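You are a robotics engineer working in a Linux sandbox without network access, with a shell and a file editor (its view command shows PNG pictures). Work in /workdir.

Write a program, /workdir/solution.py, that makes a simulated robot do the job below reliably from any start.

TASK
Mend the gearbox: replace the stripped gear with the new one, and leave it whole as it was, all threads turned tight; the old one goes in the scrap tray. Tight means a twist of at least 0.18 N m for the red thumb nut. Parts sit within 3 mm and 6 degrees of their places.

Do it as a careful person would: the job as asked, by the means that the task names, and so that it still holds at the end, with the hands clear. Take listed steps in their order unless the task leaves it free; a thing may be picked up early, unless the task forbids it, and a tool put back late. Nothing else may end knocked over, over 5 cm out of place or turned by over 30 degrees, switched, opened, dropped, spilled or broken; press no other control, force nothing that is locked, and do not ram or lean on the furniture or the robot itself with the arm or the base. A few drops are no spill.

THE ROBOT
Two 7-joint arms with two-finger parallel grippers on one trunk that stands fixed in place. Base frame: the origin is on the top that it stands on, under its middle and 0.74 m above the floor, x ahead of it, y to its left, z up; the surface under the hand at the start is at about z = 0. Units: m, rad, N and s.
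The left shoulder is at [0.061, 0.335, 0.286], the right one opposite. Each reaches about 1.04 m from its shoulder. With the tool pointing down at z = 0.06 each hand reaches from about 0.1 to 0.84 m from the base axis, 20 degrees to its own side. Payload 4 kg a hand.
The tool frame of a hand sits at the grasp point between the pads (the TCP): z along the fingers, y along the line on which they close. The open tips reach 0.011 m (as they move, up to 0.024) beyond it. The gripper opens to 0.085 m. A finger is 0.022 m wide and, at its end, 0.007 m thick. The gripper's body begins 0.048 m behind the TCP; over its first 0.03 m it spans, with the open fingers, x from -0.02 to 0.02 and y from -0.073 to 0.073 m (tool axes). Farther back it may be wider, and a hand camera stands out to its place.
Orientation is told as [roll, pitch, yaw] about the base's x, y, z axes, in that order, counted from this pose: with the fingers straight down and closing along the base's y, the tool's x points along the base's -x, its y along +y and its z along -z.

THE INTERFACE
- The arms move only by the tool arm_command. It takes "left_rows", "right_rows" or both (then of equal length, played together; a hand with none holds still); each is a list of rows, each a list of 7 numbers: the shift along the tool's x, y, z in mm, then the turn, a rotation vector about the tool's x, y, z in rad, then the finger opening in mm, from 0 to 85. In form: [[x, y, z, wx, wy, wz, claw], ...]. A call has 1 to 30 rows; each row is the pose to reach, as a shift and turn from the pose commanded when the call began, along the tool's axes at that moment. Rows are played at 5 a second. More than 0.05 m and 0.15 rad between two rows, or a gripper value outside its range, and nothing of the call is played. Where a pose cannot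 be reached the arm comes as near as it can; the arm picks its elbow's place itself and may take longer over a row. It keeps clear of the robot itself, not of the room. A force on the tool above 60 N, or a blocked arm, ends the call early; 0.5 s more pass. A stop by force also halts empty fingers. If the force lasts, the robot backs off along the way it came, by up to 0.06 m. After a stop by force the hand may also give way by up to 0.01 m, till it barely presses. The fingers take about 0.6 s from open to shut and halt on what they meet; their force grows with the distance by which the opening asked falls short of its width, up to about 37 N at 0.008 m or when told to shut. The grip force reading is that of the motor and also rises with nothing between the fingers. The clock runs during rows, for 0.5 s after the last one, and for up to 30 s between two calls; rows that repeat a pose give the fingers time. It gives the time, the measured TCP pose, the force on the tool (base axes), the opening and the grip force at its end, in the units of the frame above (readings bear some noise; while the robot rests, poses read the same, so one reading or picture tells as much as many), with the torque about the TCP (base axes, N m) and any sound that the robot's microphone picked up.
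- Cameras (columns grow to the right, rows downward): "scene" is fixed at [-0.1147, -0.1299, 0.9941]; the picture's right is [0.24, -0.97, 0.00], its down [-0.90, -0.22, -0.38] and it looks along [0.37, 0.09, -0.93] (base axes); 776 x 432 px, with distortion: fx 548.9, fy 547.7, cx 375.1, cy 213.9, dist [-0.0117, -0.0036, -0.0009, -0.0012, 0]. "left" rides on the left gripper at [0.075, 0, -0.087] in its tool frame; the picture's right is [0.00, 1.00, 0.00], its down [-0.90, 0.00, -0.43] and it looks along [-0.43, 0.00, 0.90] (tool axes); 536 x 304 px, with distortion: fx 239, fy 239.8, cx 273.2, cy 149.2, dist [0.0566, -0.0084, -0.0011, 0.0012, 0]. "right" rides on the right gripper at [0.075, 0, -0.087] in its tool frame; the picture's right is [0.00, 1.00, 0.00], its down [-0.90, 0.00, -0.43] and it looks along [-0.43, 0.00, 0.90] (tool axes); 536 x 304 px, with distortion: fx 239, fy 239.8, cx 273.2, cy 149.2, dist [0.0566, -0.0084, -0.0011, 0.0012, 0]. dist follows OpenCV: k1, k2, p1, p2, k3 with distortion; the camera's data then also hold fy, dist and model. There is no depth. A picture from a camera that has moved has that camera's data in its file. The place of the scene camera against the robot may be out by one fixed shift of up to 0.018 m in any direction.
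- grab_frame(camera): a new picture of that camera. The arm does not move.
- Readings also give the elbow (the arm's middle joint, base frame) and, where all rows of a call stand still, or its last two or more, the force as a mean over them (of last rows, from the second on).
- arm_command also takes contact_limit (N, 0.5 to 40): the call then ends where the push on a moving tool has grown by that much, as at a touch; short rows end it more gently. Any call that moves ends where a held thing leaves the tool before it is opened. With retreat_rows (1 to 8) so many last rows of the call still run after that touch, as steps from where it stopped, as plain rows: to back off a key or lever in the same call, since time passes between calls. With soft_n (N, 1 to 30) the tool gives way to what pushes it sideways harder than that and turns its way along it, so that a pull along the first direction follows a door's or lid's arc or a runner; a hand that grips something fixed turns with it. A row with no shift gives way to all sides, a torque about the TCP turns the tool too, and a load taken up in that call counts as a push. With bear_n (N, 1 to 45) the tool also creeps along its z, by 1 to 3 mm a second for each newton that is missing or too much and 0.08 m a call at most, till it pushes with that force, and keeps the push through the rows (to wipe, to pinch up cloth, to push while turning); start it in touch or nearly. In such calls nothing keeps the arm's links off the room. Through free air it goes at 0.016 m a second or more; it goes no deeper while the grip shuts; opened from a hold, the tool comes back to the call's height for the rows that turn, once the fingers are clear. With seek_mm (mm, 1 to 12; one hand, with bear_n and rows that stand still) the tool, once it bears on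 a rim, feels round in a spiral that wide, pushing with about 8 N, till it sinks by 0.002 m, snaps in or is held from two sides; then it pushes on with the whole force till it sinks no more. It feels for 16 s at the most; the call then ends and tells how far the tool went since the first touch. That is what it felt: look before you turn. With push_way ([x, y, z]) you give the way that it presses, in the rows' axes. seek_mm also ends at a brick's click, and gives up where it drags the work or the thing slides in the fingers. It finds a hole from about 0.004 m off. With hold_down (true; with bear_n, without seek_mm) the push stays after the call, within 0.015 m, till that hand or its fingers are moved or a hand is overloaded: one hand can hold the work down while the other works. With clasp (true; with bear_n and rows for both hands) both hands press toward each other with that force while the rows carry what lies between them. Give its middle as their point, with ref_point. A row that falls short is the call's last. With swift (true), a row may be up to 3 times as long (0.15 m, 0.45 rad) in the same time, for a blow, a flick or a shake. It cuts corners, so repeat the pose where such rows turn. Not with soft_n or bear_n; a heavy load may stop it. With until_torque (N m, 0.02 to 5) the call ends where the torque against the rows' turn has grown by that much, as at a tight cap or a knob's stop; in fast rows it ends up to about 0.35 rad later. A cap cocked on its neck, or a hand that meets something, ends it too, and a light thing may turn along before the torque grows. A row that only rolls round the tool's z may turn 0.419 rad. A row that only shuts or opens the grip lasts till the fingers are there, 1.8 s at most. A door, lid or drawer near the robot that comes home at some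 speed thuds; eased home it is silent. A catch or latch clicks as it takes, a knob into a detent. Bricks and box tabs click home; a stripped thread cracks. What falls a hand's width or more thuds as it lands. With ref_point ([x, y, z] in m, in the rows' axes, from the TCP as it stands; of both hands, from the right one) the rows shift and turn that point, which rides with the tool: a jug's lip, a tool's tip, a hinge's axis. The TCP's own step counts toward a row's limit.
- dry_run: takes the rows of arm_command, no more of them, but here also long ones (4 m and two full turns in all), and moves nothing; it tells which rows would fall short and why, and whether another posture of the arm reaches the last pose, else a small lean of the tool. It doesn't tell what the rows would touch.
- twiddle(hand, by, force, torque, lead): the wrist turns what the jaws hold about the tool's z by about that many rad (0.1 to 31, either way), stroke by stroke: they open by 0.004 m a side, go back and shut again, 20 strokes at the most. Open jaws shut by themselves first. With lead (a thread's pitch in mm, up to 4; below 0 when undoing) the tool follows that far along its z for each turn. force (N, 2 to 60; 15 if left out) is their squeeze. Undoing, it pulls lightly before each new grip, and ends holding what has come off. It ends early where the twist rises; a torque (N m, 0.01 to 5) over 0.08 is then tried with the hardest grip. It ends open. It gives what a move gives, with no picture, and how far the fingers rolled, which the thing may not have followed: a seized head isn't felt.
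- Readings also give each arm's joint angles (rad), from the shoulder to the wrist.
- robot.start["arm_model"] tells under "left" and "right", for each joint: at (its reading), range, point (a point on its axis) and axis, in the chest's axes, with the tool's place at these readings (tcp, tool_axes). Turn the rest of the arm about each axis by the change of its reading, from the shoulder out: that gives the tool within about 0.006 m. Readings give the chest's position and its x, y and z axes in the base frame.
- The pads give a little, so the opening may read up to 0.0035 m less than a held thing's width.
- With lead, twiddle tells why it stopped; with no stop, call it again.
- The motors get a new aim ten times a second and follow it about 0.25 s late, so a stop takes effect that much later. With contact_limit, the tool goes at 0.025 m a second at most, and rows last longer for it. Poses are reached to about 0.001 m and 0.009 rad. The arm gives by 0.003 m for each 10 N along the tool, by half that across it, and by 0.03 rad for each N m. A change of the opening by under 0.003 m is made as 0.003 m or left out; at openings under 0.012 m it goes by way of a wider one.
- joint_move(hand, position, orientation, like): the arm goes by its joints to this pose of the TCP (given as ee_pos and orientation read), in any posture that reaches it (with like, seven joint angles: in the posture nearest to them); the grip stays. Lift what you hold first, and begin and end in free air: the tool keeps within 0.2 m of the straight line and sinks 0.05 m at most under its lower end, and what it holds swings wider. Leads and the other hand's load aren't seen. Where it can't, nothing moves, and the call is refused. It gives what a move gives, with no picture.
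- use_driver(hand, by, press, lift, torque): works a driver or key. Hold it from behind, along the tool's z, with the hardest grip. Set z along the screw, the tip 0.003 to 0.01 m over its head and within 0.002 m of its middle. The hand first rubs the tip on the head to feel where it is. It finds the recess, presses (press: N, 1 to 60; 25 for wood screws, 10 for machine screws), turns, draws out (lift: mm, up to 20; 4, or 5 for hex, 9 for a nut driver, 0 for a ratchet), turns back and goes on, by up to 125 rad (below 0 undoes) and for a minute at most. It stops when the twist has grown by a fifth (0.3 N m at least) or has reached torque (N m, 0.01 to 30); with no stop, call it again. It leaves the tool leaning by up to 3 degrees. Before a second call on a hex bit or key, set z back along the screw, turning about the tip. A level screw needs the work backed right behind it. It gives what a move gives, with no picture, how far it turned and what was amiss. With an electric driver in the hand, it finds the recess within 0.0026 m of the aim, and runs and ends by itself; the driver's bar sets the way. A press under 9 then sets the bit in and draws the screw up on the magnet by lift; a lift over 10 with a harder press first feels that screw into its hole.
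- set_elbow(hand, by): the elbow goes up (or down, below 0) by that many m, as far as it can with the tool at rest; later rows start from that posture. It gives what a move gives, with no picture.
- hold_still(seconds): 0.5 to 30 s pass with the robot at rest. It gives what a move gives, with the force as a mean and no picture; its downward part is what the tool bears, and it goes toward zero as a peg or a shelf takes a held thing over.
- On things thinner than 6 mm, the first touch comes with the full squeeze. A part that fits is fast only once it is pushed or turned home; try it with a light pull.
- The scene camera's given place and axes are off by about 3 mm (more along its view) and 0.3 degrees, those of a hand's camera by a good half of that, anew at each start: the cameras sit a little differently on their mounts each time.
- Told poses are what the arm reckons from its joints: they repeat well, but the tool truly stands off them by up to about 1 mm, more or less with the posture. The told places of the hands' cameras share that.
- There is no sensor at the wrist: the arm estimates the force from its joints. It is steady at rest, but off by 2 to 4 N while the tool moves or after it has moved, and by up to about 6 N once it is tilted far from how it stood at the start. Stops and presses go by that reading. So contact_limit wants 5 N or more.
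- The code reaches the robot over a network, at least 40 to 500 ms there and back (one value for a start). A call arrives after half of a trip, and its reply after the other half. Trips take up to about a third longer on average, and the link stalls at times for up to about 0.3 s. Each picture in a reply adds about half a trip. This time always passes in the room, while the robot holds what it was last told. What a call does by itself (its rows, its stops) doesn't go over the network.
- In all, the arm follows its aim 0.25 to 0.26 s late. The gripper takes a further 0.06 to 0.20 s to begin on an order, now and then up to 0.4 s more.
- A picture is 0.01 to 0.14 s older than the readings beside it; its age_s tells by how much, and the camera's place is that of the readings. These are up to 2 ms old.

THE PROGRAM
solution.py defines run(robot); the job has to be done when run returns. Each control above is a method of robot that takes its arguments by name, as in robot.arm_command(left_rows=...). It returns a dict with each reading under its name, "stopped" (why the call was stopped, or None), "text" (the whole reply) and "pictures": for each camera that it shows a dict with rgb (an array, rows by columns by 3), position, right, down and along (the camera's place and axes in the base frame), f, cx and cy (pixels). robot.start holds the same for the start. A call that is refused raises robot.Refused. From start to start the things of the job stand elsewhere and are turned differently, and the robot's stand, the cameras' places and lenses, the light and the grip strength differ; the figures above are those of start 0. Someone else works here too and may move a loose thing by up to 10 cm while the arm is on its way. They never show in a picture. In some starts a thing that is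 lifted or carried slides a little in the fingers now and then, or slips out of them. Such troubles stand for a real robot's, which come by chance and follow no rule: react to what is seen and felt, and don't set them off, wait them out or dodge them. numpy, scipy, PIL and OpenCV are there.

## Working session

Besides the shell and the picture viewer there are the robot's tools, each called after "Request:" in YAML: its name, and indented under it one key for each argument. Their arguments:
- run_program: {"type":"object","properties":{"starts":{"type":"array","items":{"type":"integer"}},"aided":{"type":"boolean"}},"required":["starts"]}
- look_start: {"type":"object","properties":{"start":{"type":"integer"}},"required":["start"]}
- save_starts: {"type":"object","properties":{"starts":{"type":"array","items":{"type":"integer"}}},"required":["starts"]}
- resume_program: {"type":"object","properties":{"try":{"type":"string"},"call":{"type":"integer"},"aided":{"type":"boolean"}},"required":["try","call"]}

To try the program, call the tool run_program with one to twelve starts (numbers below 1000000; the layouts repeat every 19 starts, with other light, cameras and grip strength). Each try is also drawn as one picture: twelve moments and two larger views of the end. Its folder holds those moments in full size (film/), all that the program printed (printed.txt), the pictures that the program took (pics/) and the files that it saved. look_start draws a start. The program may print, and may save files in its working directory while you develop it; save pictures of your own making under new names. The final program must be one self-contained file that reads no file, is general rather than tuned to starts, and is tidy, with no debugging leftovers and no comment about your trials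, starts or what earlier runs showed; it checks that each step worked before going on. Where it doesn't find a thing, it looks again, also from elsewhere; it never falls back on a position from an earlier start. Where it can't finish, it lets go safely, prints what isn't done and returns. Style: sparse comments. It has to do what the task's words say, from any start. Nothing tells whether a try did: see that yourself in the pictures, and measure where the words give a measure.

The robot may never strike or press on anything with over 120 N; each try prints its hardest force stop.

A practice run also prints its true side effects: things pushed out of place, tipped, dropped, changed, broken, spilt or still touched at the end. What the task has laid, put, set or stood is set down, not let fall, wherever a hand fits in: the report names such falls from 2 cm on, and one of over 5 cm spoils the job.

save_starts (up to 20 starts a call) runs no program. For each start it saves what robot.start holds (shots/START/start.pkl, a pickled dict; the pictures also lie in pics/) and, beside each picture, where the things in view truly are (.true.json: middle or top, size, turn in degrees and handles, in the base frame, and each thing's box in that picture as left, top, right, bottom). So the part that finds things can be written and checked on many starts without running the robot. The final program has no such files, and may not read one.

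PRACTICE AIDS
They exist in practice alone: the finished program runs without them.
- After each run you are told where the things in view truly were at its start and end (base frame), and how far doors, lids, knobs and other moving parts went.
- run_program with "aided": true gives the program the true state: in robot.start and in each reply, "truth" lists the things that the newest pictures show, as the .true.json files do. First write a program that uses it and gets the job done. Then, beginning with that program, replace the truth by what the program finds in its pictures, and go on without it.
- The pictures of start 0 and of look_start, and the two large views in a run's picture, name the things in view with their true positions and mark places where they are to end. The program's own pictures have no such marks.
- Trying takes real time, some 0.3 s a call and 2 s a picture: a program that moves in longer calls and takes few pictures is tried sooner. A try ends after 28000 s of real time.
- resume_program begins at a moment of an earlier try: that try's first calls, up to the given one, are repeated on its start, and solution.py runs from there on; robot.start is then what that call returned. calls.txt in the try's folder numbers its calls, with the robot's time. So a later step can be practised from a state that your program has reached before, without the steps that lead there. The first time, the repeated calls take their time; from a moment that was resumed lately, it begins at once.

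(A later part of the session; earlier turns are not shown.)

```bash
cd /workdir && cat dev/p3.py
```

```text
# ---------------------------------------------------------------- the job

# How to get at a part: hand pose, opening, the tilt at which to set it down (None: it is leant over) and cost.
Handhold = namedtuple('Handhold', 'pose opening last_tilt cost')

# A part in the fingers as it will be set down: its points and the next handhold about the place where it then stands,
# that place as seen from the TCP in the hand's level axes, and the hand's tilt and opening for letting go.
Hold = namedtuple('Hold', 'part points then offset tilt opening least_width')


def hand_poses(places, base, offset, tilt):
    """Hand poses that put a part, held at offset, at the places (x, y, hand's yaw)."""
    places = np.atleast_2d(places)
    xy = placed(-offset[None], places)[:, 0, :2]
    return np.column_stack([xy, places[:, 2], np.full(len(xy), base - offset[2]), np.full(len(xy), tilt)])


def axes_of(pose):
    return Rotation.from_rotvec(pose[3:]).as_matrix().T


class Part:
    """A loose part: its looks, its size, how it is gripped and where it stands."""
    TILTS = (-0.52, -0.39, -0.2, 0.0, 0.3, 0.65, 0.87, 1.0)

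    def __init__(self, name, shape, sure, form, leans, size, width, opening, grip_height, held_shape=None):
        self.name, self.shape, self.held_shape, self.sure = name, shape, held_shape or shape, sure
        self.form, self.leans, self.solid = form, leans, np.concatenate([cue.points for cue in form])
        self.length, self.breadth, self.height = size
        self.width, self.opening, self.grip_height = width, opening, grip_height
        self.overlap = self.height + TIP - grip_height
        self.disc = self.solid[np.linalg.norm(self.solid[:, :2], axis=1) > 0.45 * self.breadth, 2].mean()
        self.round = self.length == self.breadth
        self.pose, self.base, self.fitted, self.astray = np.zeros(3), 0.0, False, False
        self.seat, self.regrips, self.failed, self.scrap = None, 0, [], False

    def underside(self):
        if self.round:
            return np.concatenate([circle(self.length / 2, 0, count=12)[0], circle(self.length / 5, 0, count=4)[0]])
        return slab(-self.length / 2, self.length / 2, self.breadth / 2, 0)

    def blocks(self):
        top = self.base + self.height
        if self.round:
            return [post(self.pose, self.length / 2, top)]
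        return [block(self.pose, self.length, self.breadth, top)]

    def hold(self, tilt=0.0, along=0.0):
        """The usual hold on the upright part."""
        tip = self.grip_height - TIP + 0.011 * abs(math.sin(tilt))
        offset = np.array([along - TIP * math.sin(tilt), 0, -tip - TIP * math.cos(tilt)])
        then = Handhold(np.array([0, 0, 0, self.grip_height, 0]), self.opening, 0.0, 0.0)
        return Hold(self, self.underside(), then, offset, tilt, self.opening, self.width - 0.004)

    def repeats(self, poses):
        """How many failed grips each of the hand poses is much like."""
        return sum(abs(wrap(poses[:, 2] - pose[2], PI)) + abs(poses[:, 4] - pose[4]) < 0.4 for pose in self.failed)

    def topples(self, pose):
        """The level way in which a cover on its side is to be leant over, else None."""
        along, _, axis = axes_of(pose)
        return None if self.round or abs(axis[2]) > 0.3 or abs(along[2]) > 0.1 else heading(bearing(-axis))

    def handholds(self, pose):
        """The ways to bring the part from a free pose nearer to upright; scrap is taken as it lies."""
        (along, _, axis), solid = axes_of(pose), posed(self.solid, pose)[0]
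        found = []

        def add(point, yaw, tilt, last_tilt, opening, cost=0.0):
            closing = np.array([*heading(yaw + PI / 2), 0])
            depth = min(0.005, (point[2] - solid[:, 2].min() - 0.001 - 0.011 * abs(math.sin(tilt))) / math.cos(tilt))
            tcp = point + (TIP - depth) * np.array([*(math.sin(tilt) * heading(yaw)), math.cos(tilt)])
            if last_tilt is not None:
                new_along, new_axis = Rotation.from_rotvec(closing * (last_tilt - tilt)).apply([along, axis])
                lean = math.acos(np.clip(new_axis[2], -1, 1)) + (0 if self.round else 2 * abs(new_along[2]))
                cost += (abs(last_tilt) if self.scrap else lean) + 0.2 * abs(tilt) + 0.1 * abs(last_tilt)
            if depth > -0.001:
                found.append(Handhold(np.array([*tcp[:2], yaw, tcp[2], tilt]), opening, last_tilt, cost))

        if self.round:
            middle = pose[:3] + axis * self.disc
            yaws = bearing(axis) + np.arange(16) * PI / 8
        else:
            middle = pose[:3] + [0, 0, 0.012 * (1 - abs(axis[2]))]
            yaws = bearing(along) + np.array([0, PI])
        for yaw, tilt, last_tilt in grid(yaws, self.TILTS, self.TILTS):
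            closing = np.array([*heading(yaw + PI / 2), 0])
            across = (solid - middle) @ closing
            askew = abs(closing @ axis) * self.round
            if abs(last_tilt - tilt) <= (1.45 if askew < 0.25 else 0):
                add(middle + closing * (across.max() + across.min()) / 2, yaw, tilt, last_tilt,
                    round((np.ptp(across) + 0.014) / 0.004) * 0.004, askew)
        if not self.round and axis[2] < -0.93:
            for end, side in grid([-0.057, 0.057], [-PI / 2, PI / 2]):
                yaw = bearing(along) + side
                for tilt in -0.39, -0.52:
                    add(pose[:3] + end * along + [*(0.006 * heading(yaw)), 0.007], yaw, tilt, 1.0, 0.024)
        if (way := self.topples(pose)) is not None:
            add(pose[:3] + [*(0.045 * way), 0.014], bearing(way), 0.85, None, 0.048)
        return found

    def sweep(self, pose):
        """Its points in a free pose, and the room that it and the hand need if it is to be leant over."""
        solid, way = posed(self.solid, pose)[0], self.topples(pose)
        return solid if way is None else np.concatenate([solid + [*(shift * way), 0] for shift in np.arange(5) * 0.028])


class Job:
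    TABLE = [0.19, -0.04, 0], (0.26, 0.37)
    SURVEY = [(0.2, 0.07, PI / 2), (0.2, -0.07, PI / 2), (0.2, -0.23, PI / 2)]
    SECOND_SURVEY = [(0.24, -0.2, 2.9), (0.24, 0.05, 2.9), (0.32, 0.14, 1.6), (0.26, 0.05, 0.3), (0.26, -0.2, 0.0)]
    HOME = 0.2, 0.06, PI / 2, 0.38
    FOUND, DOUBTFUL = 0.65, 0.52

    def __init__(self, robot):
        self.robot, self.arm, self.bench = robot, Arm(robot, 'left'), Bench()
        self.mount, self.tint, self.leaflet, self.held = np.zeros(6), None, np.empty((0, 3)), None
        self.nuts = [Part(name, nut_shape, 0.45, wheel_form('red', 0.0128, NUT_HEIGHT / 2), (0, 0.75, PI / 2, PI),
                          (0.026, 0.026, NUT_HEIGHT), 0.0256, 0.038, 0.0278) for name in ('first nut', 'second nut')]
        self.cover = Part('cover', cover_shape, 0.45, cover_form(), (0, PI / 2, PI),
                          (0.158, 0.055, COVER_HEIGHT), 0.0547, 0.07, 0.0305)
        gear = (0, PI / 2, 2.22, PI), (0.036, 0.036, GEAR_HEIGHT), 0.015, 0.028, 0.0355, bore_shape
        self.new_gear = Part('new gear', gear_shape, 0.95, wheel_form('cream', 0.0168, -GEAR_HEIGHT / 2), *gear)
        self.old_gear = Part('stripped gear', old_gear_shape, 1.0, wheel_form('brown', 0.0168, -GEAR_HEIGHT / 2), *gear)
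        self.old_gear.scrap = True
        self.parts = [self.cover, *self.nuts, self.new_gear, self.old_gear]

    # ---- looking

    def look(self):
        return View(self.robot.grab_frame(camera='left')['pictures']['left'], self.mount, self.tint)

    def look_past(self):
        """A view without the open fingers, the nuts whose places are known and the leaflet with its pictures."""
        view, pose = self.look(), self.arm.pose
        for side in (-1, 1):
            finger = grid([-0.014, 0.014], side * np.linspace(0.04, 0.075, 5), np.linspace(-0.014, 0.04, 9))
            view.mask_out(placed(finger + [0, 0, pose[3]], pose)[0])
        for nut in self.nuts:
            if nut.name in self.bench.blocks and not nut.astray:
                view.mask_out(1.15 * nut.solid + [*nut.pose[:2], nut.base + nut.height / 2])
        view.mask_out(self.leaflet)
        return view

    def survey(self, places):
        self.arm.claw = 0.085
        self.go(self.arm.height(0.33))
        views = []
        for place in places:
            self.arm.move(np.array([*place, 0.33, 0]))
            self.arm.raise_elbow()
            views.append(self.look_past())
        return views

    def note(self, part, pose, base, fitted=False):
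        part.pose, part.base, part.fitted, part.astray = np.array(pose[:3], float), base, fitted, False
        self.bench.blocks[part.name] = part.blocks()
        if fitted and part.seat is None:
            part.seat = np.array([*pose[:2], base + part.height / 2, 0, 0, pose[2]])

    def note_astray(self, part, points):
        part.pose[:2], part.fitted, part.astray = points[:, :2].mean(axis=0), False, True
        self.bench.blocks[part.name] = [heap(points)]

    def note_lost(self, part):
        part.fitted, part.astray = False, True
        self.bench.blocks.pop(part.name, None)

    def fit_tray(self, views, guess, span):
        pose, score = fit(views, tray_shape(), guess, span, PI / 2, 0.012, 0.002)
        if score > 0.45:
            self.tray = pose
            self.bench.blocks['tray'] = [
                block(pose, 0.11, 0.09, TRAY_FLOOR), *[block(pose, 0.008, 0.09, 0.023, x) for x in (-0.051, 0.051)],
                *[block(pose + [0, 0, PI / 2], 0.008, 0.11, 0.023, x) for x in (-0.041, 0.041)]]
        return score > 0.45

    def clear_of_others(self, part, base=0.0):
        """A test for flat poses at which the part could be standing."""
        ignore = (part.name, 'kept free', 'unknown')
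        return lambda poses: self.bench.floor(poses, np.zeros((1, 3)), 0.008, ignore) <= base + 1e-4

    def find_things(self):
        self.arm.move(self.arm.height(max(self.arm.aim[2], 0.33)))
        Arm(self.robot, 'right').swing(0.22, -0.7, 1.6, 0.4)
        self.arm.swing(*self.HOME)
        pictures = []
        for places in (self.SURVEY, self.SECOND_SURVEY):
            pictures += [view.picture for view in self.survey(places)]
            missing = self.read_survey(pictures)
            if not missing:
                return
        raise Trouble(f'the {missing} is not to be seen')

    def read_survey(self, pictures):
        """Finds the things of the job in the pictures; gives the name of one that is missing."""
        views = [View(picture) for picture in pictures]
        self.box, score = fit(views, box_shape(), [0.2, -0.05, PI / 2], (0.15, 0.22), PI / 2, 0.009, 0.001)
        if score < 0.35:
            return 'gearbox'
        self.tint = table_tint(views, rectangle(0.23, 0.115, 0), self.box)
        self.views = views = [View(picture, tint=self.tint) for picture in pictures]
        self.bench.blocks['gearbox'] = [block(self.box, 0.196, 0.08, 0.06)]
        foot, score = fit(views, leaflet_shape(), [0.35, -0.05, 0], (0.2, 0.3), 0.6, 0.018, 0.002)
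        if score > 0.45:
            face = grid(np.linspace(0, 1, 20), np.linspace(-0.5, 0.5, 20))[:, [0, 1, 0]]
            self.leaflet = placed(face * [LEAFLET_LEAN, LEAFLET_WIDTH, LEAFLET_HEIGHT], foot)[0]
            self.bench.blocks['leaflet'] = [
                block(foot, LEAFLET_DEPTH - k * LEAFLET_LEAN + 0.004, LEAFLET_WIDTH + 0.012,
                      (k + 0.04) * LEAFLET_HEIGHT + 0.004, (LEAFLET_DEPTH + k * LEAFLET_LEAN - 0.004) / 2)
                for k in np.arange(0, 1, 0.04)]
        if not self.fit_tray(views, *self.TABLE):
            return 'scrap tray'
        gear, score = fit(views, gear_shape(0), *self.TABLE, 0, 0.003, 0.001, self.clear_of_others(self.new_gear))
        if score < self.new_gear.sure:
            return 'new gear'
        self.note(self.new_gear, gear, 0.0)
        return None

    def measure_gearbox(self):
        """Sights both nuts from close by, which also tells how the camera sits on the hand."""
        places = placed(np.array([[STUD, 0, 0], [-STUD, 0, 0]]), self.box)[0, :, :2]
        yaw = self.box[2] + PI * round((self.arm.easy_yaw(self.box) - 0.5 - self.box[2]) / PI)
        places = places[np.argsort(-places @ heading(yaw))]
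        easy = self.arm.easy_yaw(places[0])
        self.arm.claw, sightings = 0.05, []
        stations = [(self.box, yaw, 0.17, (0, 1)), (places[1], yaw, 0.1, (1,)), (self.box, yaw, 0.1, (1,)),
                    *[(places[0], easy + turn, 0.1, (0,)) for turn in (1.5, 0, -1.5)]]
        for xy, turn, z, seen in stations:
            self.travel(np.array([*xy[:2], turn, z, 0]))
            view = self.look()
            for k in seen:
                pose, score = fit([view], nut_shape(NUT_SEAT), [*places[k], 0], 0.012)
                if score > self.nuts[k].sure:
                    sightings.append((view.picture, k, pose[:2]))
        if len(sightings) < 5:
            raise Trouble('the nuts are not to be seen on the gearbox')
        self.mount, self.studs = calibrate(sightings, places)
        self.box = np.array([*self.studs.mean(axis=0), yaw + wrap(bearing(self.studs[0] - self.studs[1]) - yaw)])
        self.bench.blocks['gearbox'] = [block(self.box, 0.196, 0.08, 0.005), block(self.box, 0.16, 0.06, 0.013)]
        self.bench.blocks['studs'] = [post(stud, 0.008, 0.054) for stud in self.studs]
        self.bench.blocks['gears'] = [block(self.box, 0.102, 0.046, 0.037)]
        self.note(self.cover, self.box, COVER_SEAT, fitted=True)
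        for nut, stud in zip(self.nuts, self.studs):
            self.note(nut, [*stud, 0], NUT_SEAT, fitted=True)

    def sight(self, part):
        """Looks for the part about where it was last known to be."""
        pose, score = fit([self.look()], part.shape(part.base), part.pose, 0.02, 0 if part.round else 0.3,
                          allowed=self.clear_of_others(part, part.base))
        seen = score > part.sure * (0.7 if part.base else 1)
        if seen:
            self.note(part, pose, part.base)
        return seen

    def hunt(self, part, views, middle, span, not_at=()):
        if part.seat is not None and part not in self.nuts:
            shape = part.shape(part.seat[2] - part.height / 2)
            scores = [likeness(view, shape, part.seat[None, [0, 1, 5]], 0.0012)[0] for view in views]
            if sum(sorted(scores)[-2:]) > 0.85:
                return part.seat, 1.0
        point, ignore = np.zeros((1, 3)), (part.name, 'kept free', 'unknown')

        def settle(poses):
            lowest = posed(part.solid, poses)[..., 2].min(axis=1)
            support = self.bench.floor(poses[:, :3], point, part.length / 2, (*ignore, 'leaflet', 'robot'))
            poses[:, 2] += np.clip(lowest, 0, support) - lowest
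            possible = self.bench.floor(poses[:, :3], point, 0, ignore) < poses[:, 2] + 0.025
            for place in not_at:
                possible &= np.linalg.norm(poses[:, :3] - place[:3], axis=1) > 0.75 * part.breadth
            overturned = Rotation.from_rotvec(poses[:, 3:]).as_matrix()[:, 2, 2] < -0.5
            return poses, possible * (1 - 2 * poses[:, 2]) * (1 - 0.15 * overturned * (part is self.cover))
< truncated lines 275-566 >
...nds a stray part and, step by step, stands it upright on the bare table, unless it is on its seat."""
        self.bench.blocks.pop('unknown', None)
        for _ in range(9):
            pose = self.locate(part)
            place, base = np.array([*pose[:2], part.pose[2]]), posed(part.solid, pose)[0, :, 2].min()
            upright = axes_of(pose)[2, 2] > math.cos(0.35 if part.round else 0.1)
            if part.scrap and base < 0.015 and self.in_tray(place):
                return self.note(part, place, TRAY_FLOOR)
            if upright and part.seat is not None and np.linalg.norm((pose - part.seat)[:3] * [1, 1, 0.2]) < 0.003:
                return self.note(part, place, base, fitted=True)
            clear = self.bench.floor(place[None], part.underside(), 0, (part.name, 'kept free')) <= 0
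            if upright and base < 0.005 and clear:
                return self.note(part, place, 0.0)
            self.work_on(part, pose)
        raise Trouble(f'the {part.name} cannot be stood upright')

    def choose_handhold(self, part, pose, steepest):
        """Where nothing has room, the hand goes straight down as far as it gets."""
        ignore = part.name, 'kept free'
        holds = [hold for hold in part.handholds(pose) if abs(hold.last_tilt or 0) <= steepest]
        if self.bench.floor(np.zeros((1, 3)), part.sweep(pose) * [1, 1, 0], 0.004, ignore) > 0:
            holds = [hold for hold in holds if hold.last_tilt is not None]
        poses = self.arm.easiest(np.array([hold.pose for hold in holds]))
        openings, cost = np.array([hold.opening for hold in holds]), np.array([hold.cost for hold in holds])
        for opening in np.unique(openings):
            some, body = openings == opening, hand_body(opening)
            room = self.bench.room(poses[some] + up(0.002), body, ignore)
            lack = self.bench.floor(poses[some], body, 0.001, ignore) - poses[some, 3]
            cost[some] += np.where(room > 0, -30 * room, 4 + 100 * lack + 5 * abs(poses[some, 4]))
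        cost += 0.05 * abs(poses[:, 2] - self.arm.easy_yaw(poses)) + 1.5 * part.repeats(poses)
        i = self.best(poses, np.where(self.arm.reaches(poses), cost, np.inf), f'get at the {part.name}')
        return holds[i]._replace(pose=poses[i])

    def work_on(self, part, pose):
        """Grips a part that lies in a free pose, turns it as far as there is room for, and sets it down."""
        arm = self.arm
        for steepest in 1.0, 0.65, 0.3, 0.0:
            handhold = self.choose_handhold(part, pose, steepest)
            arm.claw = handhold.opening
            if handhold.last_tilt is None:
                return self.lean_over(part, pose, handhold.pose[4])
            hold = self.stray_hold(part, pose, handhold)
            if np.isfinite(self.table_places(hold)[2]).any():
                break
        self.travel(handhold.pose + up(0.05))
        left = arm.lower(handhold.pose[3], limit=8)
        if left > 0.001:
            arm.move(arm.pose + up(0.001))
        if left < 0.008:
            hold.offset[2] -= max(left, 0)
            arm.grip(0)
            if arm.width > hold.least_width and arm.comes_up():
                self.take(hold)
                self.go(arm.pose + up(0.02), step=0.005)
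                return self.put_in_tray() if part.scrap and 'tray' in self.bench.blocks else self.put_aside()
            arm.grip(handhold.opening)
        part.failed.append(handhold.pose)
        self.go(arm.pose + up(0.04), step=0.01)

    def stray_hold(self, part, pose, handhold):
        x, y, yaw, z, tilt = handhold.pose
        turn = Rotation.from_euler('zy', [-yaw, handhold.last_tilt - tilt])
        middle = turn.apply(pose[:3] - [x, y, z])
        rest = np.array([0, 0, 0, *(turn * Rotation.from_rotvec(pose[3:])).as_rotvec()])
        rest[2] = -posed(part.solid, rest)[0, :, 2].min()
        part.pose[2] = bearing(axes_of(rest)[0])
        then = min(part.handholds(rest), key=lambda each: each.cost)
        return Hold(part, part.sweep(rest), then, middle - rest[:3], handhold.last_tilt, handhold.opening,
                    max(handhold.opening / 2 - 0.014, 0.0012))

    def lean_over(self, part, pose, lean):
        """Takes a cover that lies on its side by its top, and leans it over its rim till it drops upright."""
        arm, way, easy = self.arm, part.topples(pose), self.arm.easy_yaw(pose)
        grip = np.array([*pose[:2], easy + wrap(bearing(way) + PI / 2 - easy, PI), part.breadth - 0.01 + TIP, 0])
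        self.travel(grip + up(0.03))
        if arm.lower(grip[3]) < 0.003:
            opening, upright, rim = arm.claw, arm.axes, np.array([*(pose[:2] + way * part.height / 2), 0.001])
            arm.grip(0)
            arm.move(arm.pose + up(0.002))
            turns = [Rotation.from_rotvec([-way[1] * each, way[0] * each, 0]) for each in np.linspace(0, lean, 4)]
            for turn in turns[1:]:
                arm.swivel(turn.as_matrix() @ upright, rim)
            arm.grip(opening)
            arm.play([[0, 0, -mm, 0, 0, 0, opening * 1000] for mm in range(4, 33, 4)])
            for turn in turns[-2::-1]:
                arm.swivel(turn.as_matrix() @ upright, rim)
            self.note_astray(part, posed(part.solid, pose)[0] + [*(0.04 * way), 0])
        self.go(arm.height(grip[3] + 0.04))

    # ---- the threads

    def stroke_start(self, stud, z, turn):
        return np.array([*stud, self.arm.easy_yaw(stud) - 0.2 + turn, z, 0])

    def unscrew(self, nut, stud):
        arm, z = self.arm, NUT_SEAT + nut.grip_height
        arm.claw = nut.opening
        self.travel(self.stroke_start(stud, z + 0.022, -1.5))
        if arm.lower(z, limit=10) > 0.003:
            raise Mishap('the fingers do not get round the nut')
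        for stroke in range(1, 30):
            arm.grip(0, gripping=True)
            if abs(arm.width - nut.width) > 0.003:
                arm.grip(nut.opening)
                self.note_lost(nut)
                raise Mishap(f'the {nut.name} is not on its stud')
            arm.roll(-3.0, lead=PITCH, gripping=True)
            if stroke > 8 and arm.comes_up():
                return self.take(nut.hold())
            arm.claw = nut.opening
            arm.roll(3.0)
            self.go(self.stroke_start(stud, z + PITCH * min(stroke * 3.0 / (2 * PI), THREAD_TURNS), -1.5))
        raise Trouble(f'the {nut.name} does not come off')

    def start_nut(self, nut, stud):
        """Sets the nut on its stud and turns it till it has caught; tells how many turns that took."""
        arm, mouth = self.arm, NUT_SEAT + THREAD_TURNS * PITCH
        self.pick_square(nut)
        self.slide_on(self.hold_over(self.stroke_start(stud, 0, 1.0)[:3], mouth, 0.008), 0.0018)
        yaw, along = arm.yaw, self.held.offset[0]
        arm.press(5)
        arm.roll(2.4, rate=0.2 if abs(along) < 0.0001 else 0.14, about=(-along, 0), bear_n=4)
        self.check_hold()
        if arm.comes_up():
            raise Mishap(f'the {nut.name} does not take the thread')
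        self.held = None
        self.note(nut, [*stud, 0], mouth, fitted=True)
        arm.grip(nut.opening)
        return (yaw - arm.yaw) / (2 * PI)

    def grip_to_tighten(self, nut, stud, turns, claw):
        start = self.stroke_start(stud, NUT_SEAT + nut.grip_height + PITCH * max(THREAD_TURNS - turns, 0), 1.5)
        self.arm.claw = nut.opening
        self.arm.roll(self.arm.yaw - start[2])
        self.go(start)
        self.arm.grip(claw, gripping=True)
        if abs(self.arm.width - nut.width) > 0.003:
            self.arm.grip(nut.opening)
            self.note_lost(nut)
            raise Mishap(f'the {nut.name} has left its stud')

    def tighten(self, nut, stud, turns):
        """Runs the nut down till three strokes in a row are stopped by the twist, then turns till the pads slip."""
        arm, stops, felt = self.arm, 0, False
        while stops < 3 and turns < THREAD_TURNS + 3:
            running = turns < THREAD_TURNS - 1
            self.grip_to_tighten(nut, stud, turns, nut.width - 0.005 if running else 0)
            yaw = arm.yaw
            free = arm.roll(3.0 if running else 2.8, 0.4 if running else 0.1, PITCH, gripping=True,
                            until_torque=0.35 if turns < THREAD_TURNS + 0.5 else 0.26)
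            turns += (yaw - arm.yaw) / (2 * PI)
            stops = 0 if free else stops + 1 if yaw - arm.yaw < 1.2 else 1
            felt |= not (free or running)
        self.grip_to_tighten(nut, stud, turns, 0)
        arm.roll(1.4, 0.05, gripping=True)
        self.let_go(nut.hold(), [*stud, 0], NUT_SEAT, fitted=True)
        self.check_seat(nut, NUT_SEAT + NUT_HEIGHT)
        if not felt:
            raise Trouble(f'the {nut.name} does not come tight')

    # ---- the steps

    def take_nuts_off(self):
        if all(nut.fitted for nut in self.nuts):
            place = self.free_place(self.cover.hold(0, 0.009))
            self.bench.blocks['kept free'] = [block(place, 0.16, 0.09, COVER_HEIGHT)]
        for nut, stud in zip(self.nuts, self.studs):
            if nut.fitted:
                self.unscrew(nut, stud)
                self.go(self.arm.pose + up(0.008), step=0.004)
                self.put_aside()
        del self.bench.blocks['kept free']

    def take_cover_off(self):
        if self.cover.fitted:
            self.pick(self.cover)
            self.go(self.arm.pose + up(0.03), step=0.004)
            self.put_aside()

    def find_old_gear(self):
        self.arm.claw = self.old_gear.opening
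        sides = np.array([[*(self.box[:2] + s * IDLER * heading(self.box[2])), 0] for s in (1, -1)])
        for ahead, z in (0.02, 0.1), (0.05, 0.12), (-0.01, 0.14):
            self.travel(np.array([*(self.box[:2] + ahead * heading(self.box[2])), self.box[2], z, 0]))
            scores = likeness(self.look(), self.old_gear.shape(GEAR_SEAT)[:2], sides, 0.002)
            if scores.max() > 0.5:
                self.pin = sides[np.argmax(scores), :2]
                return self.note(self.old_gear, [*self.pin, 0], GEAR_SEAT, fitted=True)
        raise Trouble('the stripped gear is not to be seen')

    def tray_place(self):
        spots = placed(grid([-0.02, -0.01, 0, 0.01, 0.02], [-0.012, 0, 0.012], [0]), self.tray)[0, :, :2]
        easy = self.arm.easy_yaw(self.tray)
        places = np.array([[*spot, easy + turn] for spot in spots for turn in np.arange(-2.3, 2.31, 0.23)])
        poses = hand_poses(places, TRAY_FLOOR, self.held.offset, self.held.tilt)
        room = self.bench.room(poses, hand_body(self.held.opening), ('tray',))
        cost = 10 * np.linalg.norm(places[:, :2] - self.tray[:2], axis=1) + 0.1 * abs(places[:, 2] - easy) - 60 * room
        cost = np.where(self.arm.reaches(poses), cost + 5 * (room == 0), np.inf)
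        return places[self.best(poses, cost, 'reach the tray')]

    def in_tray(self, place):
        offset = place[:2] - self.tray[:2]
        return abs(offset @ heading(self.tray[2])) < 0.045 and abs(offset @ heading(self.tray[2] + PI / 2)) < 0.035

    def put_in_tray(self):
        for _ in range(4):
            place, expected = self.tray_place(), self.tray
            self.travel(hand_poses(place, 0.06, self.held.offset, self.held.tilt)[0])
            self.sight_tray()
            if np.linalg.norm(self.tray[:2] - expected[:2]) < 0.008:
                break
        self.put_down(place, TRAY_FLOOR)

    def scrap_old_gear(self):
        gear = self.old_gear
        if 'tray' not in self.bench.blocks:
            self.search_tray()
        if self.in_tray(gear.pose):
            return
        self.pick(gear, self.box[2])
        self.go(self.arm.pose + up(0.028), step=0.004)
        self.put_in_tray()
        self.go(self.arm.height(0.11))
        self.sight_tray()
        if not (self.sight(gear) and self.in_tray(gear.pose)):
            gear.astray = True
            raise Mishap('the stripped gear is not seen in the tray')

    def sight_tray(self):
        if not self.fit_tray([self.look()], self.tray, 0.12):
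            del self.bench.blocks['tray']
            raise Mishap('the scrap tray is not where it was')

    def fit_new_gear(self):
        gear, arm = self.new_gear, self.arm
        self.pick_square(gear)
        yaws = self.box[2] + np.arange(-0.6, 0.61, 0.05)
        poses = hand_poses(grid(self.pin[:1], self.pin[1:], yaws), GEAR_SEAT, self.held.offset, 0)
        room = self.bench.room(poses, hand_body(gear.opening), ('gears', 'studs'))
        room = np.convolve(room, np.ones(5) / 5, 'same')
        yaw = yaws[np.argmax(room - 0.002 * abs(yaws - self.box[2]))]
        seated = self.hold_over([*self.pin, yaw], GEAR_SEAT, 0.026)
        self.slide_on(seated, 0.015)
        for turn in (0.08, -0.16, 0.22, -0.28, 0.28, -0.28, 0.28, -0.28):
            if arm.at[2] - seated[3] < 0.0015:
                break
            arm.roll(turn, 0.025, about=(-self.held.offset[0], 0), bear_n=5)
        self.check_hold()
        self.let_go(self.held, [*self.pin, 0], GEAR_SEAT, fitted=True)
        self.check_seat(gear, PIN_TOP)

    def put_cover_on(self):
        self.pick_square(self.cover)
        self.slide_on(self.hold_over(self.box, COVER_SEAT, 0.044), 0.011)
        self.let_go(self.held, self.box, COVER_SEAT, fitted=True)
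        self.check_seat(self.cover, COVER_SEAT + COVER_HEIGHT)

    def put_nut_on(self, k):
        nut, stud = self.nuts[k], self.studs[k]
        if nut.fitted:
            self.unscrew(nut, stud)
            raise Mishap(f'the {nut.name} has to be started afresh')
        self.tighten(nut, stud, self.start_nut(nut, stud))

    def stand_back(self):
        """Sets down whatever is held, and raises the hand clear."""
        if self.holding():
            try:
                self.insist('freeing the hand', self.free_hand)
            except Exception:
                self.arm.lower(-self.held.offset[2], past=0.006)
        self.held = None
        self.arm.grip(min(max(self.arm.width + 0.012, self.arm.claw), 0.085))
        self.arm.move(self.arm.height(max(self.arm.aim[2], 0.33)))
        self.arm.move(np.array([0.24, 0.06, 2.0, 0.35, 0]))


def run(robot):
    job = Job(robot)
    steps = {'finding the parts': job.find_things, 'measuring the gearbox': job.measure_gearbox,
             'taking the nuts off': job.take_nuts_off, 'taking the cover off': job.take_cover_off,
             'finding the stripped gear': job.find_old_gear, 'scrapping the stripped gear': job.scrap_old_gear,
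             'fitting the new gear': job.fit_new_gear, 'putting the cover on': job.put_cover_on,
             'tightening the first nut': lambda: job.put_nut_on(0),
             'tightening the second nut': lambda: job.put_nut_on(1)}
    try:
        for what in list(steps):
            job.insist(what, steps[what])
            del steps[what]
        print('The gearbox is mended.')
    except Exception as error:
        print(f'Stopped: {error}. Not done: {", ".join(steps)}.')
    job.stand_back()
```

```bash
cd /workdir && cat /tmp/twist.py; echo ------; cat dev/tight.py; echo ------; cat dev/mk.sh; echo -----; cat dev/wrap.py; ls runs | tail -40
```

```text
def _run(robot):
    a = Arm(robot, 'left'); easy = a.easy_yaw(a.at); a.yaw = easy + wrap(bearing(-a.axes[:, 0]) - easy)
    def nuts():
        robot.grab_frame(camera='left'); return [(t[1], t[2]) for t in _truth('nut')]
    def series(sign, n=10):
        out = []
        for _ in range(n):
            a.roll(sign * 0.1, 0.05, gripping=True); out.append(_S['reply']['left_ft_torque'][2])
        return np.array(out)
    for stud in ([0.19, -0.0268], [0.19, -0.1628]):
        z = NUT_SEAT + 0.0278; y0 = a.easy_yaw(stud) + 0.8
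        a.claw = 0.038
        a.move(np.array([*stud, y0, 0.16, 0])); a.raise_elbow(); a.move(np.array([*stud, y0, z + 0.03, 0])); print('before', nuts())
        a.lower(z)
        free = series(1, 14); a.roll(-1.4); a.move(np.array([*stud, y0, z, 0]))
        a.grip(0, gripping=True); g = _S['reply']['left_grip_force']
        held = series(1, 14); a.grip(0.038); print('after', nuts())
        print('grip', g, 'open', free, '\nshut', held, '\ntwist %.3f +- %.3f' % ((held - free)[2:].mean(), (held - free)[2:].std() / 12 ** 0.5))
        a.move(np.array([*stud, a.yaw, z + 0.04, 0]))
------
import sys,re,glob
for run in sys.argv[1:]:
    out=[]; eng=None; fin=''; seq=[]
    for l in open(run+'/log.txt'):
        if 'fit red z 0.07' in l:
            m=re.search(r"\('red thu', \[[^\]]*\], [\d.]+, (-?[\d.]+)",l); eng=float(m.group(1)) if m else None; seq=[]
        if 'until_torque' in l: seq.append('S' if 'stopped' in l else '.')
        if 'FINISH' in l: fin=' '.join(l.split()[3:7])
        if '] tighten' in l:
            stud=[float(x) for x in re.findall(r'-?\d+\.\d+',l.split('->')[0])][:2]
            f=[(float(m[3]),m[2]) for m in re.findall(r"\('red thu', \[(-?[\d.]+), (-?[\d.]+), ([\d.]+)\], (-?[\d.]+)",l) if abs(float(m[0])-stud[0])+abs(float(m[1])-stud[1])<0.004]
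            out.append('past %4s %s %s'%(int((eng-f[0][0]+180)%360-180) if f and eng is not None else '?',''.join(seq),fin))
    print(run[-8:], ' || '.join(out))
------
#!/bin/bash
cd /workdir
cat dev/p1.py dev/p2.py dev/p3.py > dev/prog.py
if [ "$1" = final ]; then cp dev/prog.py solution.py; else cat dev/prog.py dev/wrap.py $1 > solution.py; fi
python3 -m py_compile solution.py && wc -l dev/prog.py
-----


# ---- development logging only
import time as _time, pickle as _pickle
np.set_printoptions(suppress=True, precision=4, linewidth=220)
_LOG = open('log.txt', 'w')
_S = {'t': 0, 'truth': [], 'n': 0, 'elbow': -1, 'reply': None}
def _log(*a):
    print('[%d %.0f]' % (_S['n'], _S['t']), *a, file=_LOG, flush=True)
def _truth(*keys):
    return [(t['name'][:7], t['centre'], t.get('yaw'), t.get('tilt')) for t in _S['truth'] if 'centre' in t and any(k in t['name'] for k in keys)]
class _Robot:
    def __init__(s, r): s._r = r; s.start = r.start; s.Refused = r.Refused
    def __getattr__(s, name):
        f = getattr(s._r, name)
        def g(**kw):
            _S['n'] += 1
            try: d = f(**kw)
            except s.Refused as e:
                _log('REFUSED', name, e); raise
            if 'time_s' in d: _S['t'] = d['time_s']
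            if name == 'grab_frame':
                _S['truth'] = d.get('truth', []); _S.setdefault('seen', []).extend(_truth('nut', 'new', 'cover', 'stripped'))
            if name == 'dry_run' and 'every row' not in d['text']: _log('dry:', d['text'][:200].replace('\n', ' | '))
            if d.get('left_elbow', [0, 0])[1] > 0.36: _log('ELBOW', d['left_elbow'], d['left_ee_pos'], d['left_orientation'])
            if 'left_elbow' in d: _S['elbow'] = max(_S['elbow'], d['left_elbow'][1]); _S['reply'] = d
            if name == 'arm_command':
                ex = ' | '.join(l for l in d['text'].split('\n') if not l.startswith(('right_', 'chest', 'left_', 'time_s', 'truth', 'head', 'left joints', 'right joints')))
                opts = {k: v for k, v in kw.items() if not k.endswith('rows')}
                if len(kw.get('left_rows', [])) == 29 and not opts: _log('FINISH tz', d['left_ft_torque'][2], 'grip', d['left_grip_force'], d['left_orientation'][2])
                if ex or opts: _log('  cmd', opts, d['left_ee_pos'], d['left_orientation'][2], 'f', d['left_contact_force'], 'tz', d['left_ft_torque'][2], 'w', d['left_gripper_width'], ex[:130])
            return d
        return g
def _wrap(cls, name, show=None):
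    f = getattr(cls, name)
    def g(self, *a, **k):
        t = _time.process_time()
        r = f(self, *a, **k)
        _log(name, *[x.part.name if isinstance(x, Hold) else getattr(x, 'name', x) for x in a if not callable(x) and (isinstance(x, Hold) or np.size(x) < 8)], '->', r if np.size(r) < 8 else '', show(self) if show else '', 'cpu %.1f' % (_time.process_time() - t))
        return r
    setattr(cls, name, g)
_fit = fit
def fit(views, shape, guess, span, *a, **k):
    p, s = _fit(views, shape, guess, span, *a, **k)
    near = [(n, np.round((p[:2] - c[:2]) * 1000, 1).tolist(), c[2], y, tl) for n, c, y, tl in _truth('gear', 'nut', 'tray') if np.linalg.norm(p[:2] - c[:2]) < 0.009]
    _log('  fit', shape[0][0], 'z %.4f' % shape[0][2][0, 2], p, 'score %.2f' % s, 'moved', np.round((p - guess)[:2] * 1000, 1), near)
    return p, s
for _n in ('free_place', 'tray_place', 'put_down', 'set_right', 'unscrew', 'start_nut', 'slide_on', 'find_old_gear', 'search_tray'):
    _wrap(Job, _n)
_wrap(Job, 'measure_gearbox', lambda j: (j.mount * 1000, j.studs.ravel(), j.box))
_wrap(Job, 'pick', lambda j: (j.arm.pose, j.arm.width))
_wrap(Job, 'hold_over', lambda j: j.held.offset)
def _after(j):
    if 'truth' in j.robot.start: j.look(); return _truth('nut', 'new', 'cover', 'stripped')
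_wrap(Job, 'tighten', _after)
_wrap(Job, 'let_go', _after)
_wrap(Arm, 'comes_up')
_wrap(Arm, 'lower')
_KEY = {'cover': 'gearbox', 'new gear': 'new gea', 'stripped gear': 'strippe'}
_hunt = Job.hunt
def _hunt2(self, part, views, middle, span, *a):
    t = _time.process_time(); p, s = _hunt(self, part, views, middle, span, *a)
    key = _KEY.get(part.name, 'red thu'); ax = axes_of(p)
    tr = sorted([x[1:] for x in _S.get('seen', [])[-14:] if x[0] == key], key=lambda x: np.linalg.norm(p[:3] - x[0]))
    _log('HUNT', 'wide' if np.max(span) > 0.1 else 'near', part.name, p[:3], 'lean %.0f' % np.degrees(np.arccos(ax[2, 2])), 'az %.0f' % np.degrees(bearing(ax[2])), 'score %.2f' % s, 'truth', tr[:1], 'err', np.round((p[:3] - tr[0][0]) * 1000, 1) if tr else None, 'cpu %.1f' % (_time.process_time() - t))
    if 'truth' in self.robot.start:
        _S['hunts'] = _S.get('hunts', 0) + 1
        _pickle.dump(dict(part=part.name, views=[(v.picture, np.isnan(v.mask)) for v in views], mount=self.mount, tint=self.tint, middle=np.array(middle), span=span, blocks=self.bench.blocks, truth=tr[:1], pose=p, score=s, not_at=a, parts=[(x.name, x.pose, x.astray) for x in self.parts]), open('hunt%02d.pkl' % _S['hunts'], 'wb'))
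    return p, s
Job.hunt = _hunt2
_ch = Job.choose_handhold
def _ch2(self, part, pose, *a):
    t = _time.process_time(); h = _ch(self, part, pose, *a); _log('HANDHOLD', part.name, h.pose, 'open %.3f' % h.opening, 'last', h.last_tilt, 'cost %.2f' % h.cost, 'failed', len(part.failed), 'cpu %.1f' % (_time.process_time() - t)); return h
Job.choose_handhold = _ch2
_sh = Job.stray_hold
def _sh2(self, *a):
    h = _sh(self, *a); _log('STRAY_HOLD w', self.arm.width, 'offset', h.offset, 'then', h.then.pose, h.then.last_tilt); return h
Job.stray_hold = _sh2
_way = Job.travel
def _travel(self, goal):
    _S['top'] = 0; _way(self, goal); _log('travel', goal, 'top %.3f' % _S['top'], 'elbow', _S['reply']['left_elbow'], 'j', _S['reply']['left_joint angles'][4:])
Job.travel = _travel
_go = Job.go
def _go2(self, *poses, **k):
    _S['top'] = max([_S.get('top', 0)] + [p[3] for p in poses]); _go(self, *poses, **k)
Job.go = _go2
_sw = Arm.swing
def _sw2(self, *a):
    if self.twisted: _log('MISHAP untwist', self.pose, _S['reply']['left_joint angles'])
    _sw(self, *a)
Arm.swing = _sw2
_minit = Mishap.__init__
Mishap.__init__ = lambda s, *a: (_log('MISHAP', *a), _minit(s, *a))[1]
_ins = Job.insist
def _ins2(self, what, step):
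    def st():
        try: return step()
        except Mishap as m: raise
        except Trouble as m: _log('TROUBLE', what, ':', m); raise
        except Exception:
            import traceback; traceback.print_exc(); _log(traceback.format_exc()); raise
    return _ins(self, what, st)
Job.insist = _ins2
_run = run
def run(robot):
    _run(_Robot(robot))
    print('elbow y max', _S['elbow'], 'cpu %.0f' % _time.process_time())
043_start202
043_start203
043_start204
043_start205
043_start206
043_start207
043_start208
043_start209
044_start202
045_start202
046_start1
046_start12
046_start16
046_start4
046_start5
046_start8
047_start10
047_start2
047_start7
048_start210
048_start211
048_start212
048_start213
048_start214
048_start215
048_start216
048_start217
048_start218
048_start219
049_start220
049_start221
049_start222
049_start223
049_start224
049_start225
049_start226
049_start227
049_start228
049_start240
050_start17
```

```bash
cd /workdir && sed -n 1,260p dev/p2.py
```

```text
# ---------------------------------------------------------------- moving

def up(height):
    return np.array([0, 0, 0, height, 0])


def tool_axes(roll, pitch, yaw):
    return Rotation.from_euler('xyz', [roll, pitch, yaw]).as_matrix() @ np.diag([-1.0, 1.0, -1.0])


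class Arm:
    """One arm. Rows count from the commanded pose, so that pose is tracked here."""

    def __init__(self, robot, side):
        self.robot, self.side = robot, side
        self.sign = 1 if side == 'left' else -1
        self.shoulder = np.array([0.06, 0.335 * self.sign])
        self.yaw = self.tilt = 0.0
        self.read(robot.start)
        self.claw = min(self.width, 0.085)
        self.aim, self.axes, self.doubt = self.at, self.at_axes, 1.0

    @property
    def pose(self):
        return np.array([*self.aim[:2], self.yaw, self.aim[2], self.tilt])

    def read(self, reply):
        self.at = np.array(reply[self.side + '_ee_pos'])
        self.at_axes = tool_axes(*reply[self.side + '_orientation'])
        self.width = reply[self.side + '_gripper_width']
        self.elbow = np.array(reply[self.side + '_elbow'])
        self.twisted = abs(reply[self.side + '_joint angles'][4]) > 2.2

    def easy_yaw(self, xy):
        """The yaw at which the wrist is in the middle of its range."""
        offset = np.asarray(xy)[..., :2] - self.shoulder
        return np.arctan2(offset[..., 1], offset[..., 0]) + PI

    def reaches(self, poses):
        lean = WRIST * np.sin(poses[..., 4:5])
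        wrist = poses[..., :2] + lean * np.stack([np.cos(poses[..., 2]), np.sin(poses[..., 2])], axis=-1)
        radius = np.linalg.norm(wrist - self.shoulder, axis=-1)
        over_table = (wrist[..., 0] < 0.5) & (wrist[..., 1] < 0.33 - 0.15 * poses[..., 4] ** 2)
        return over_table & (radius > 0.255) & (radius < 0.7) & (abs(poses[..., 2] - self.easy_yaw(wrist)) < 2.45)

    def easiest(self, poses):
        """The same hand poses, with the yaw counted from the middle of the wrist's range."""
        easy = self.easy_yaw(poses)
        return np.column_stack([poses[:, :2], easy + wrap(poses[:, 2] - easy), poses[:, 3:]])

    def play(self, rows, gripping=False, **options):
        """Plays rows; tells whether they ran to their end. gripping: the hand is held by something fixed."""
        rows = np.array(rows, float)
        reply = self.robot.arm_command(**{self.side + '_rows': rows.tolist()}, **options)
        self.aim = self.aim + self.axes @ rows[-1, :3] / 1000
        self.axes = self.axes @ Rotation.from_rotvec(rows[-1, 3:6]).as_matrix()
        self.read(reply)
        short = not gripping and 'bear_n' not in options and np.linalg.norm(self.at - self.aim) > 0.005
        if reply['stopped'] or short or 'bear_n' in options:
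            trust, self.doubt = 1.0, 4.0
        elif gripping:
            trust = 0.0
        else:
            trust = self.doubt / (self.doubt + 1)
            self.doubt = trust + 0.06
        self.aim = self.aim + trust * (self.at - self.aim)
        error = Rotation.from_matrix(self.at_axes @ self.axes.T).as_rotvec()
        self.axes = Rotation.from_rotvec(trust * error).as_matrix() @ self.axes
        self.yaw += wrap(bearing(-self.axes[:, 0]) - self.yaw)
        return not (reply['stopped'] or short)

    def path(self, poses, step):
        path = [self.pose]
        for pose in poses:
            gap = pose - path[-1]
            count = math.ceil(max(1, np.linalg.norm(gap[[0, 1, 3]]) / step, np.linalg.norm(gap[[2, 4]]) / 0.13))
            path += list(np.linspace(path[-1], pose, count + 1)[1:])
        return path[1:]

    def rows(self, path):
        return [[*(self.axes.T @ (pose[[0, 1, 3]] - self.aim) * 1000),
                 *Rotation.from_matrix(self.axes.T @ tool_axes(0, pose[4], pose[2])).as_rotvec(), self.claw * 1000]
                for pose in path]

    def move(self, *poses, step=0.035, **options):
        path = self.path(poses, step)
        for first in range(0, len(path), 22):
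            part = path[first:first + 22]
            done = self.play(self.rows(part), **options)
            self.tilt = part[-1][4] if done else round(math.asin(self.axes[2, 0]) / 0.065) * 0.065
            if not done:
                return False
        return True

    def raise_elbow(self):
        """Tilting the hand swings the elbow sideways, towards the wall or the leaflet; this brings it back up."""
        outward = (self.at - WRIST * self.at_axes[:, 2])[:2] - self.shoulder
        swing = (self.elbow[:2] - self.shoulder) @ heading(bearing(outward) + PI / 2)
        if not -0.1 < swing < (0.1 if self.elbow[1] < 0.24 else 0.025):
            self.read(self.robot.set_elbow(hand=self.side, by=0.3))

    def can_follow(self, poses):
        path = self.path(poses, 0.04)
        path = [path[i] for i in np.unique(np.linspace(0, len(path) - 1, 24).round().astype(int))]
        rows = np.array(self.rows(path), float).tolist()
        return 'short' not in self.robot.dry_run(**{self.side + '_rows': rows})['text']

    def height(self, z):
        return self.pose + up(z - self.aim[2])

    def drawn_back(self, distance):
        return self.pose + distance * np.array([*(math.sin(self.tilt) * heading(self.yaw)), 0, math.cos(self.tilt), 0])

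    def grip(self, claw, gripping=False):
        self.claw = claw
        self.play([[0, 0, 0, 0, 0, 0, claw * 1000]] * 2, gripping)

    def roll(self, angle, rate=0.4, lead=0.0, about=(0.0, 0.0), **options):
        """Turns about the tool's z (above 0: clockwise from above) through the point about, following a thread."""
        count = math.ceil(abs(angle) / rate)
        rows = [[0, 0, 0, 0, 0, 0, self.claw * 1000]]
        for turn in np.linspace(0, angle, count + 1)[1:]:
            shift = np.array([*about, 0]) - Rotation.from_rotvec([0, 0, turn]).apply([*about, 0])
            rows.append([*(shift[:2] * 1000), lead * 1000 * turn / (2 * PI), 0, 0, turn, self.claw * 1000])
        return self.play(rows, **options)

    def swivel(self, axes, point):
        """Turns the hand to the given tool axes about a point in the room."""
        turn = Rotation.from_matrix(self.axes.T @ axes).as_rotvec()
        point = self.axes.T @ (point - self.aim) * 1000
        turns = np.linspace(0 * turn, turn, math.ceil(np.linalg.norm(turn) / 0.06) + 1)
        self.play([[*(point - Rotation.from_rotvec(each).apply(point)), *each, self.claw * 1000] for each in turns])
        self.raise_elbow()

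    def lower(self, z, past=0.0, limit=8):
        """Goes straight down to z, or up to past beyond it, until it touches; tells how far over z it ended."""
        goal, stopped_at = self.height(z - past), []
        while not self.move(goal, step=0.003, contact_limit=limit):
            stopped_at.append(self.at[2])
            if self.at[2] < z + 0.0015 or len(stopped_at) > 5 or (
                    len(stopped_at) > 1 and stopped_at[-2] - stopped_at[-1] < 0.001):
                break
        return self.at[2] - z

    def press(self, force, **options):
        self.play([[0, 0, 0, 0, 0, 0, self.claw * 1000]] * 3, bear_n=force, **options)

    def comes_up(self):
        """A light pull on what is gripped: tells whether it is loose, and eases off again if it is not."""
        before = self.at[2]
        self.play([[0, 0, -mm, 0, 0, 0, self.claw * 1000] for mm in (2.5, 5, 5)], gripping=True)
        if self.at[2] - before > 0.0025:
            return True
        self.play([[0, 0, 5, 0, 0, 0, self.claw * 1000]], gripping=True)
        return False

    def swing(self, x, y, yaw, z):
        """Goes high over the table to a pose, with the elbow up."""
        inward = self.aim[:2] - self.shoulder
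        inward *= min(1, 0.4 / np.linalg.norm(inward))
        self.move(self.height(max(self.aim[2], 0.33)), np.array([*(self.shoulder + inward), self.yaw, z, 0]))
        easy = self.easy_yaw([x, y])
        like = [self.sign * (PI - easy), 0.2, 0, 1.5, 0, 1.45, self.sign * (easy - yaw)]
        try:
            self.read(self.robot.joint_move(hand=self.side, position=[x, y, z], orientation=[0, 0, yaw],
                                            like=[float(q) for q in like]))
            self.aim, self.axes, self.doubt, self.tilt = self.at, self.at_axes, 1.0, 0.0
            self.yaw = yaw + wrap(bearing(-self.axes[:, 0]) - yaw)
        except self.robot.Refused:
            self.move(np.array([x, y, yaw, z, 0]))
        if np.linalg.norm(self.at - [x, y, z]) > 0.03:
            raise Trouble(f'the {self.side} arm cannot get into position')


# ---------------------------------------------------------------- keeping clear

def slab(x0, x1, half_width, z, spacing=0.011):
    counts = [math.ceil(size / spacing) + 1 for size in (x1 - x0, 2 * half_width)]
    return grid(np.linspace(x0, x1, counts[0]), np.linspace(-half_width, half_width, counts[1]), [z])


def hand_body(opening):
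    """Points on the underside of the upright hand, from the TCP; the camera is on the -x side."""
    half = opening / 2
    return np.concatenate([
        slab(-0.011, 0.011, half + 0.008, -TIP), slab(-0.012, 0.012, half + 0.018, 0.006),
        slab(-0.019, 0.019, half + 0.034, 0.017, 0.014), slab(-0.02, 0.02, 0.064 + opening / 9, 0.04, 0.014),
        slab(-0.095, -0.05, 0.022, 0.066, 0.015), slab(0.045, 0.065, 0.02, 0.1, 0.02),
        slab(-0.085, -0.05, 0.047, 0.14, 0.025), circle(0.055, WRIST + 0.03, count=12)[0],
        *[circle(0.047, z, count=12)[0] for z in (0.078, 0.13, 0.18, 0.23, 0.28)]])


def in_view(point, poses):
    """Whether the hand's camera has the point in its picture, clear of the open fingers, at each hand pose."""
    way = point - poses[:, [0, 1, 3]]
    way = Rotation.from_euler('z', -poses[:, 2:3]).apply(way) - CAMERA
    down, right, depth = (tilted(way, CAMERA_TILT) * [1, 1, -1]).T
    return (abs(down) < 0.45 * depth) & (abs(right) < np.where(down < 0, 0.8, 0.2) * depth)


def block(pose, length, width, height, x=0.0):
    corners = grid([x - length / 2, x + length / 2], [-width / 2, width / 2], [0])[[0, 1, 3, 2]]
    return placed(corners, pose)[0, :, :2], height


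def post(xy, radius, height):
    return circle(radius, 0)[0][:, :2] + xy[:2], height


def heap(points):
    return cv2.convexHull(points[:, :2].astype(np.float32))[:, 0], float(points[:, 2].max())


class Bench:
    """What stands on the table, as named lists of (outline, height)."""
    CELL, CORNER, CELLS = 0.002, np.array([-0.25, -0.65]), (460, 580)
    MARGINS = (0.002, 0.005, 0.009, 0.014)

    def __init__(self):
        origin = np.zeros(3)
        self.blocks = {'robot': [post(origin, 0.046, 0.09), block(origin, 0.16, 0.056, 0.108),
                                 block(origin, 0.14, 0.05, 0.6, -0.04),
                                 *[post(np.array([0.06, y]), 0.05, 0.34) for y in (-0.331, 0.331)]]}

    def heights(self, margin, ignore):
        heights = np.zeros(self.CELLS, np.float32)
        blocks = [each for name, some in self.blocks.items() if name not in ignore for each in some]
        for outline, height in sorted(blocks, key=lambda each: each[1]):
            cv2.fillConvexPoly(heights, ((outline - self.CORNER) / self.CELL)[:, ::-1].round().astype(np.int32), height)
        size = 2 * round(margin / self.CELL) + 1
        return cv2.dilate(heights, cv2.getStructuringElement(cv2.MORPH_ELLIPSE, (size, size)))

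    def floor(self, poses, body, margin, ignore=(), least=0.0):
        """The lowest height at each flat or hand pose at which the body keeps the margin and stays over least."""
        heights, floors = np.maximum(self.heights(margin, ignore), least), []
        for some in np.array_split(poses, len(poses) // 1000 + 1):
            points = placed(tilted(body, some[:, 4:5]) if some.shape[1] == 5 else body, some)
            cell = ((points[..., :2] - self.CORNER) / self.CELL).round().astype(np.int32)
            under = heights[np.clip(cell[..., 0], 0, self.CELLS[0] - 1), np.clip(cell[..., 1], 0, self.CELLS[1] - 1)]
            floors.append((under - points[..., 2]).max(axis=1))
        return np.concatenate(floors)

    def room(self, poses, body, ignore=()):
        """The widest margin that the body keeps at each hand pose; 0 if it would touch."""
        return np.max([margin * (self.floor(poses, body, margin, ignore) <= poses[:, 3] + 1e-4)
                       for margin in self.MARGINS], axis=0)

    def route(self, arm, goal, body, ignore=()):
        """Hand poses from over the arm's pose to over the goal: low, yet above any loose thing."""
        start = arm.pose

        def legs(vias, count):
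            share = np.linspace(0, 1, count)[None, :, None]
            vias = vias[:, None]
            return np.concatenate([start + (vias - start) * share, (vias + (goal - vias) * share)[:, 1:]], axis=1)

        def profile(paths):
            flat = paths.reshape(-1, 5)
```

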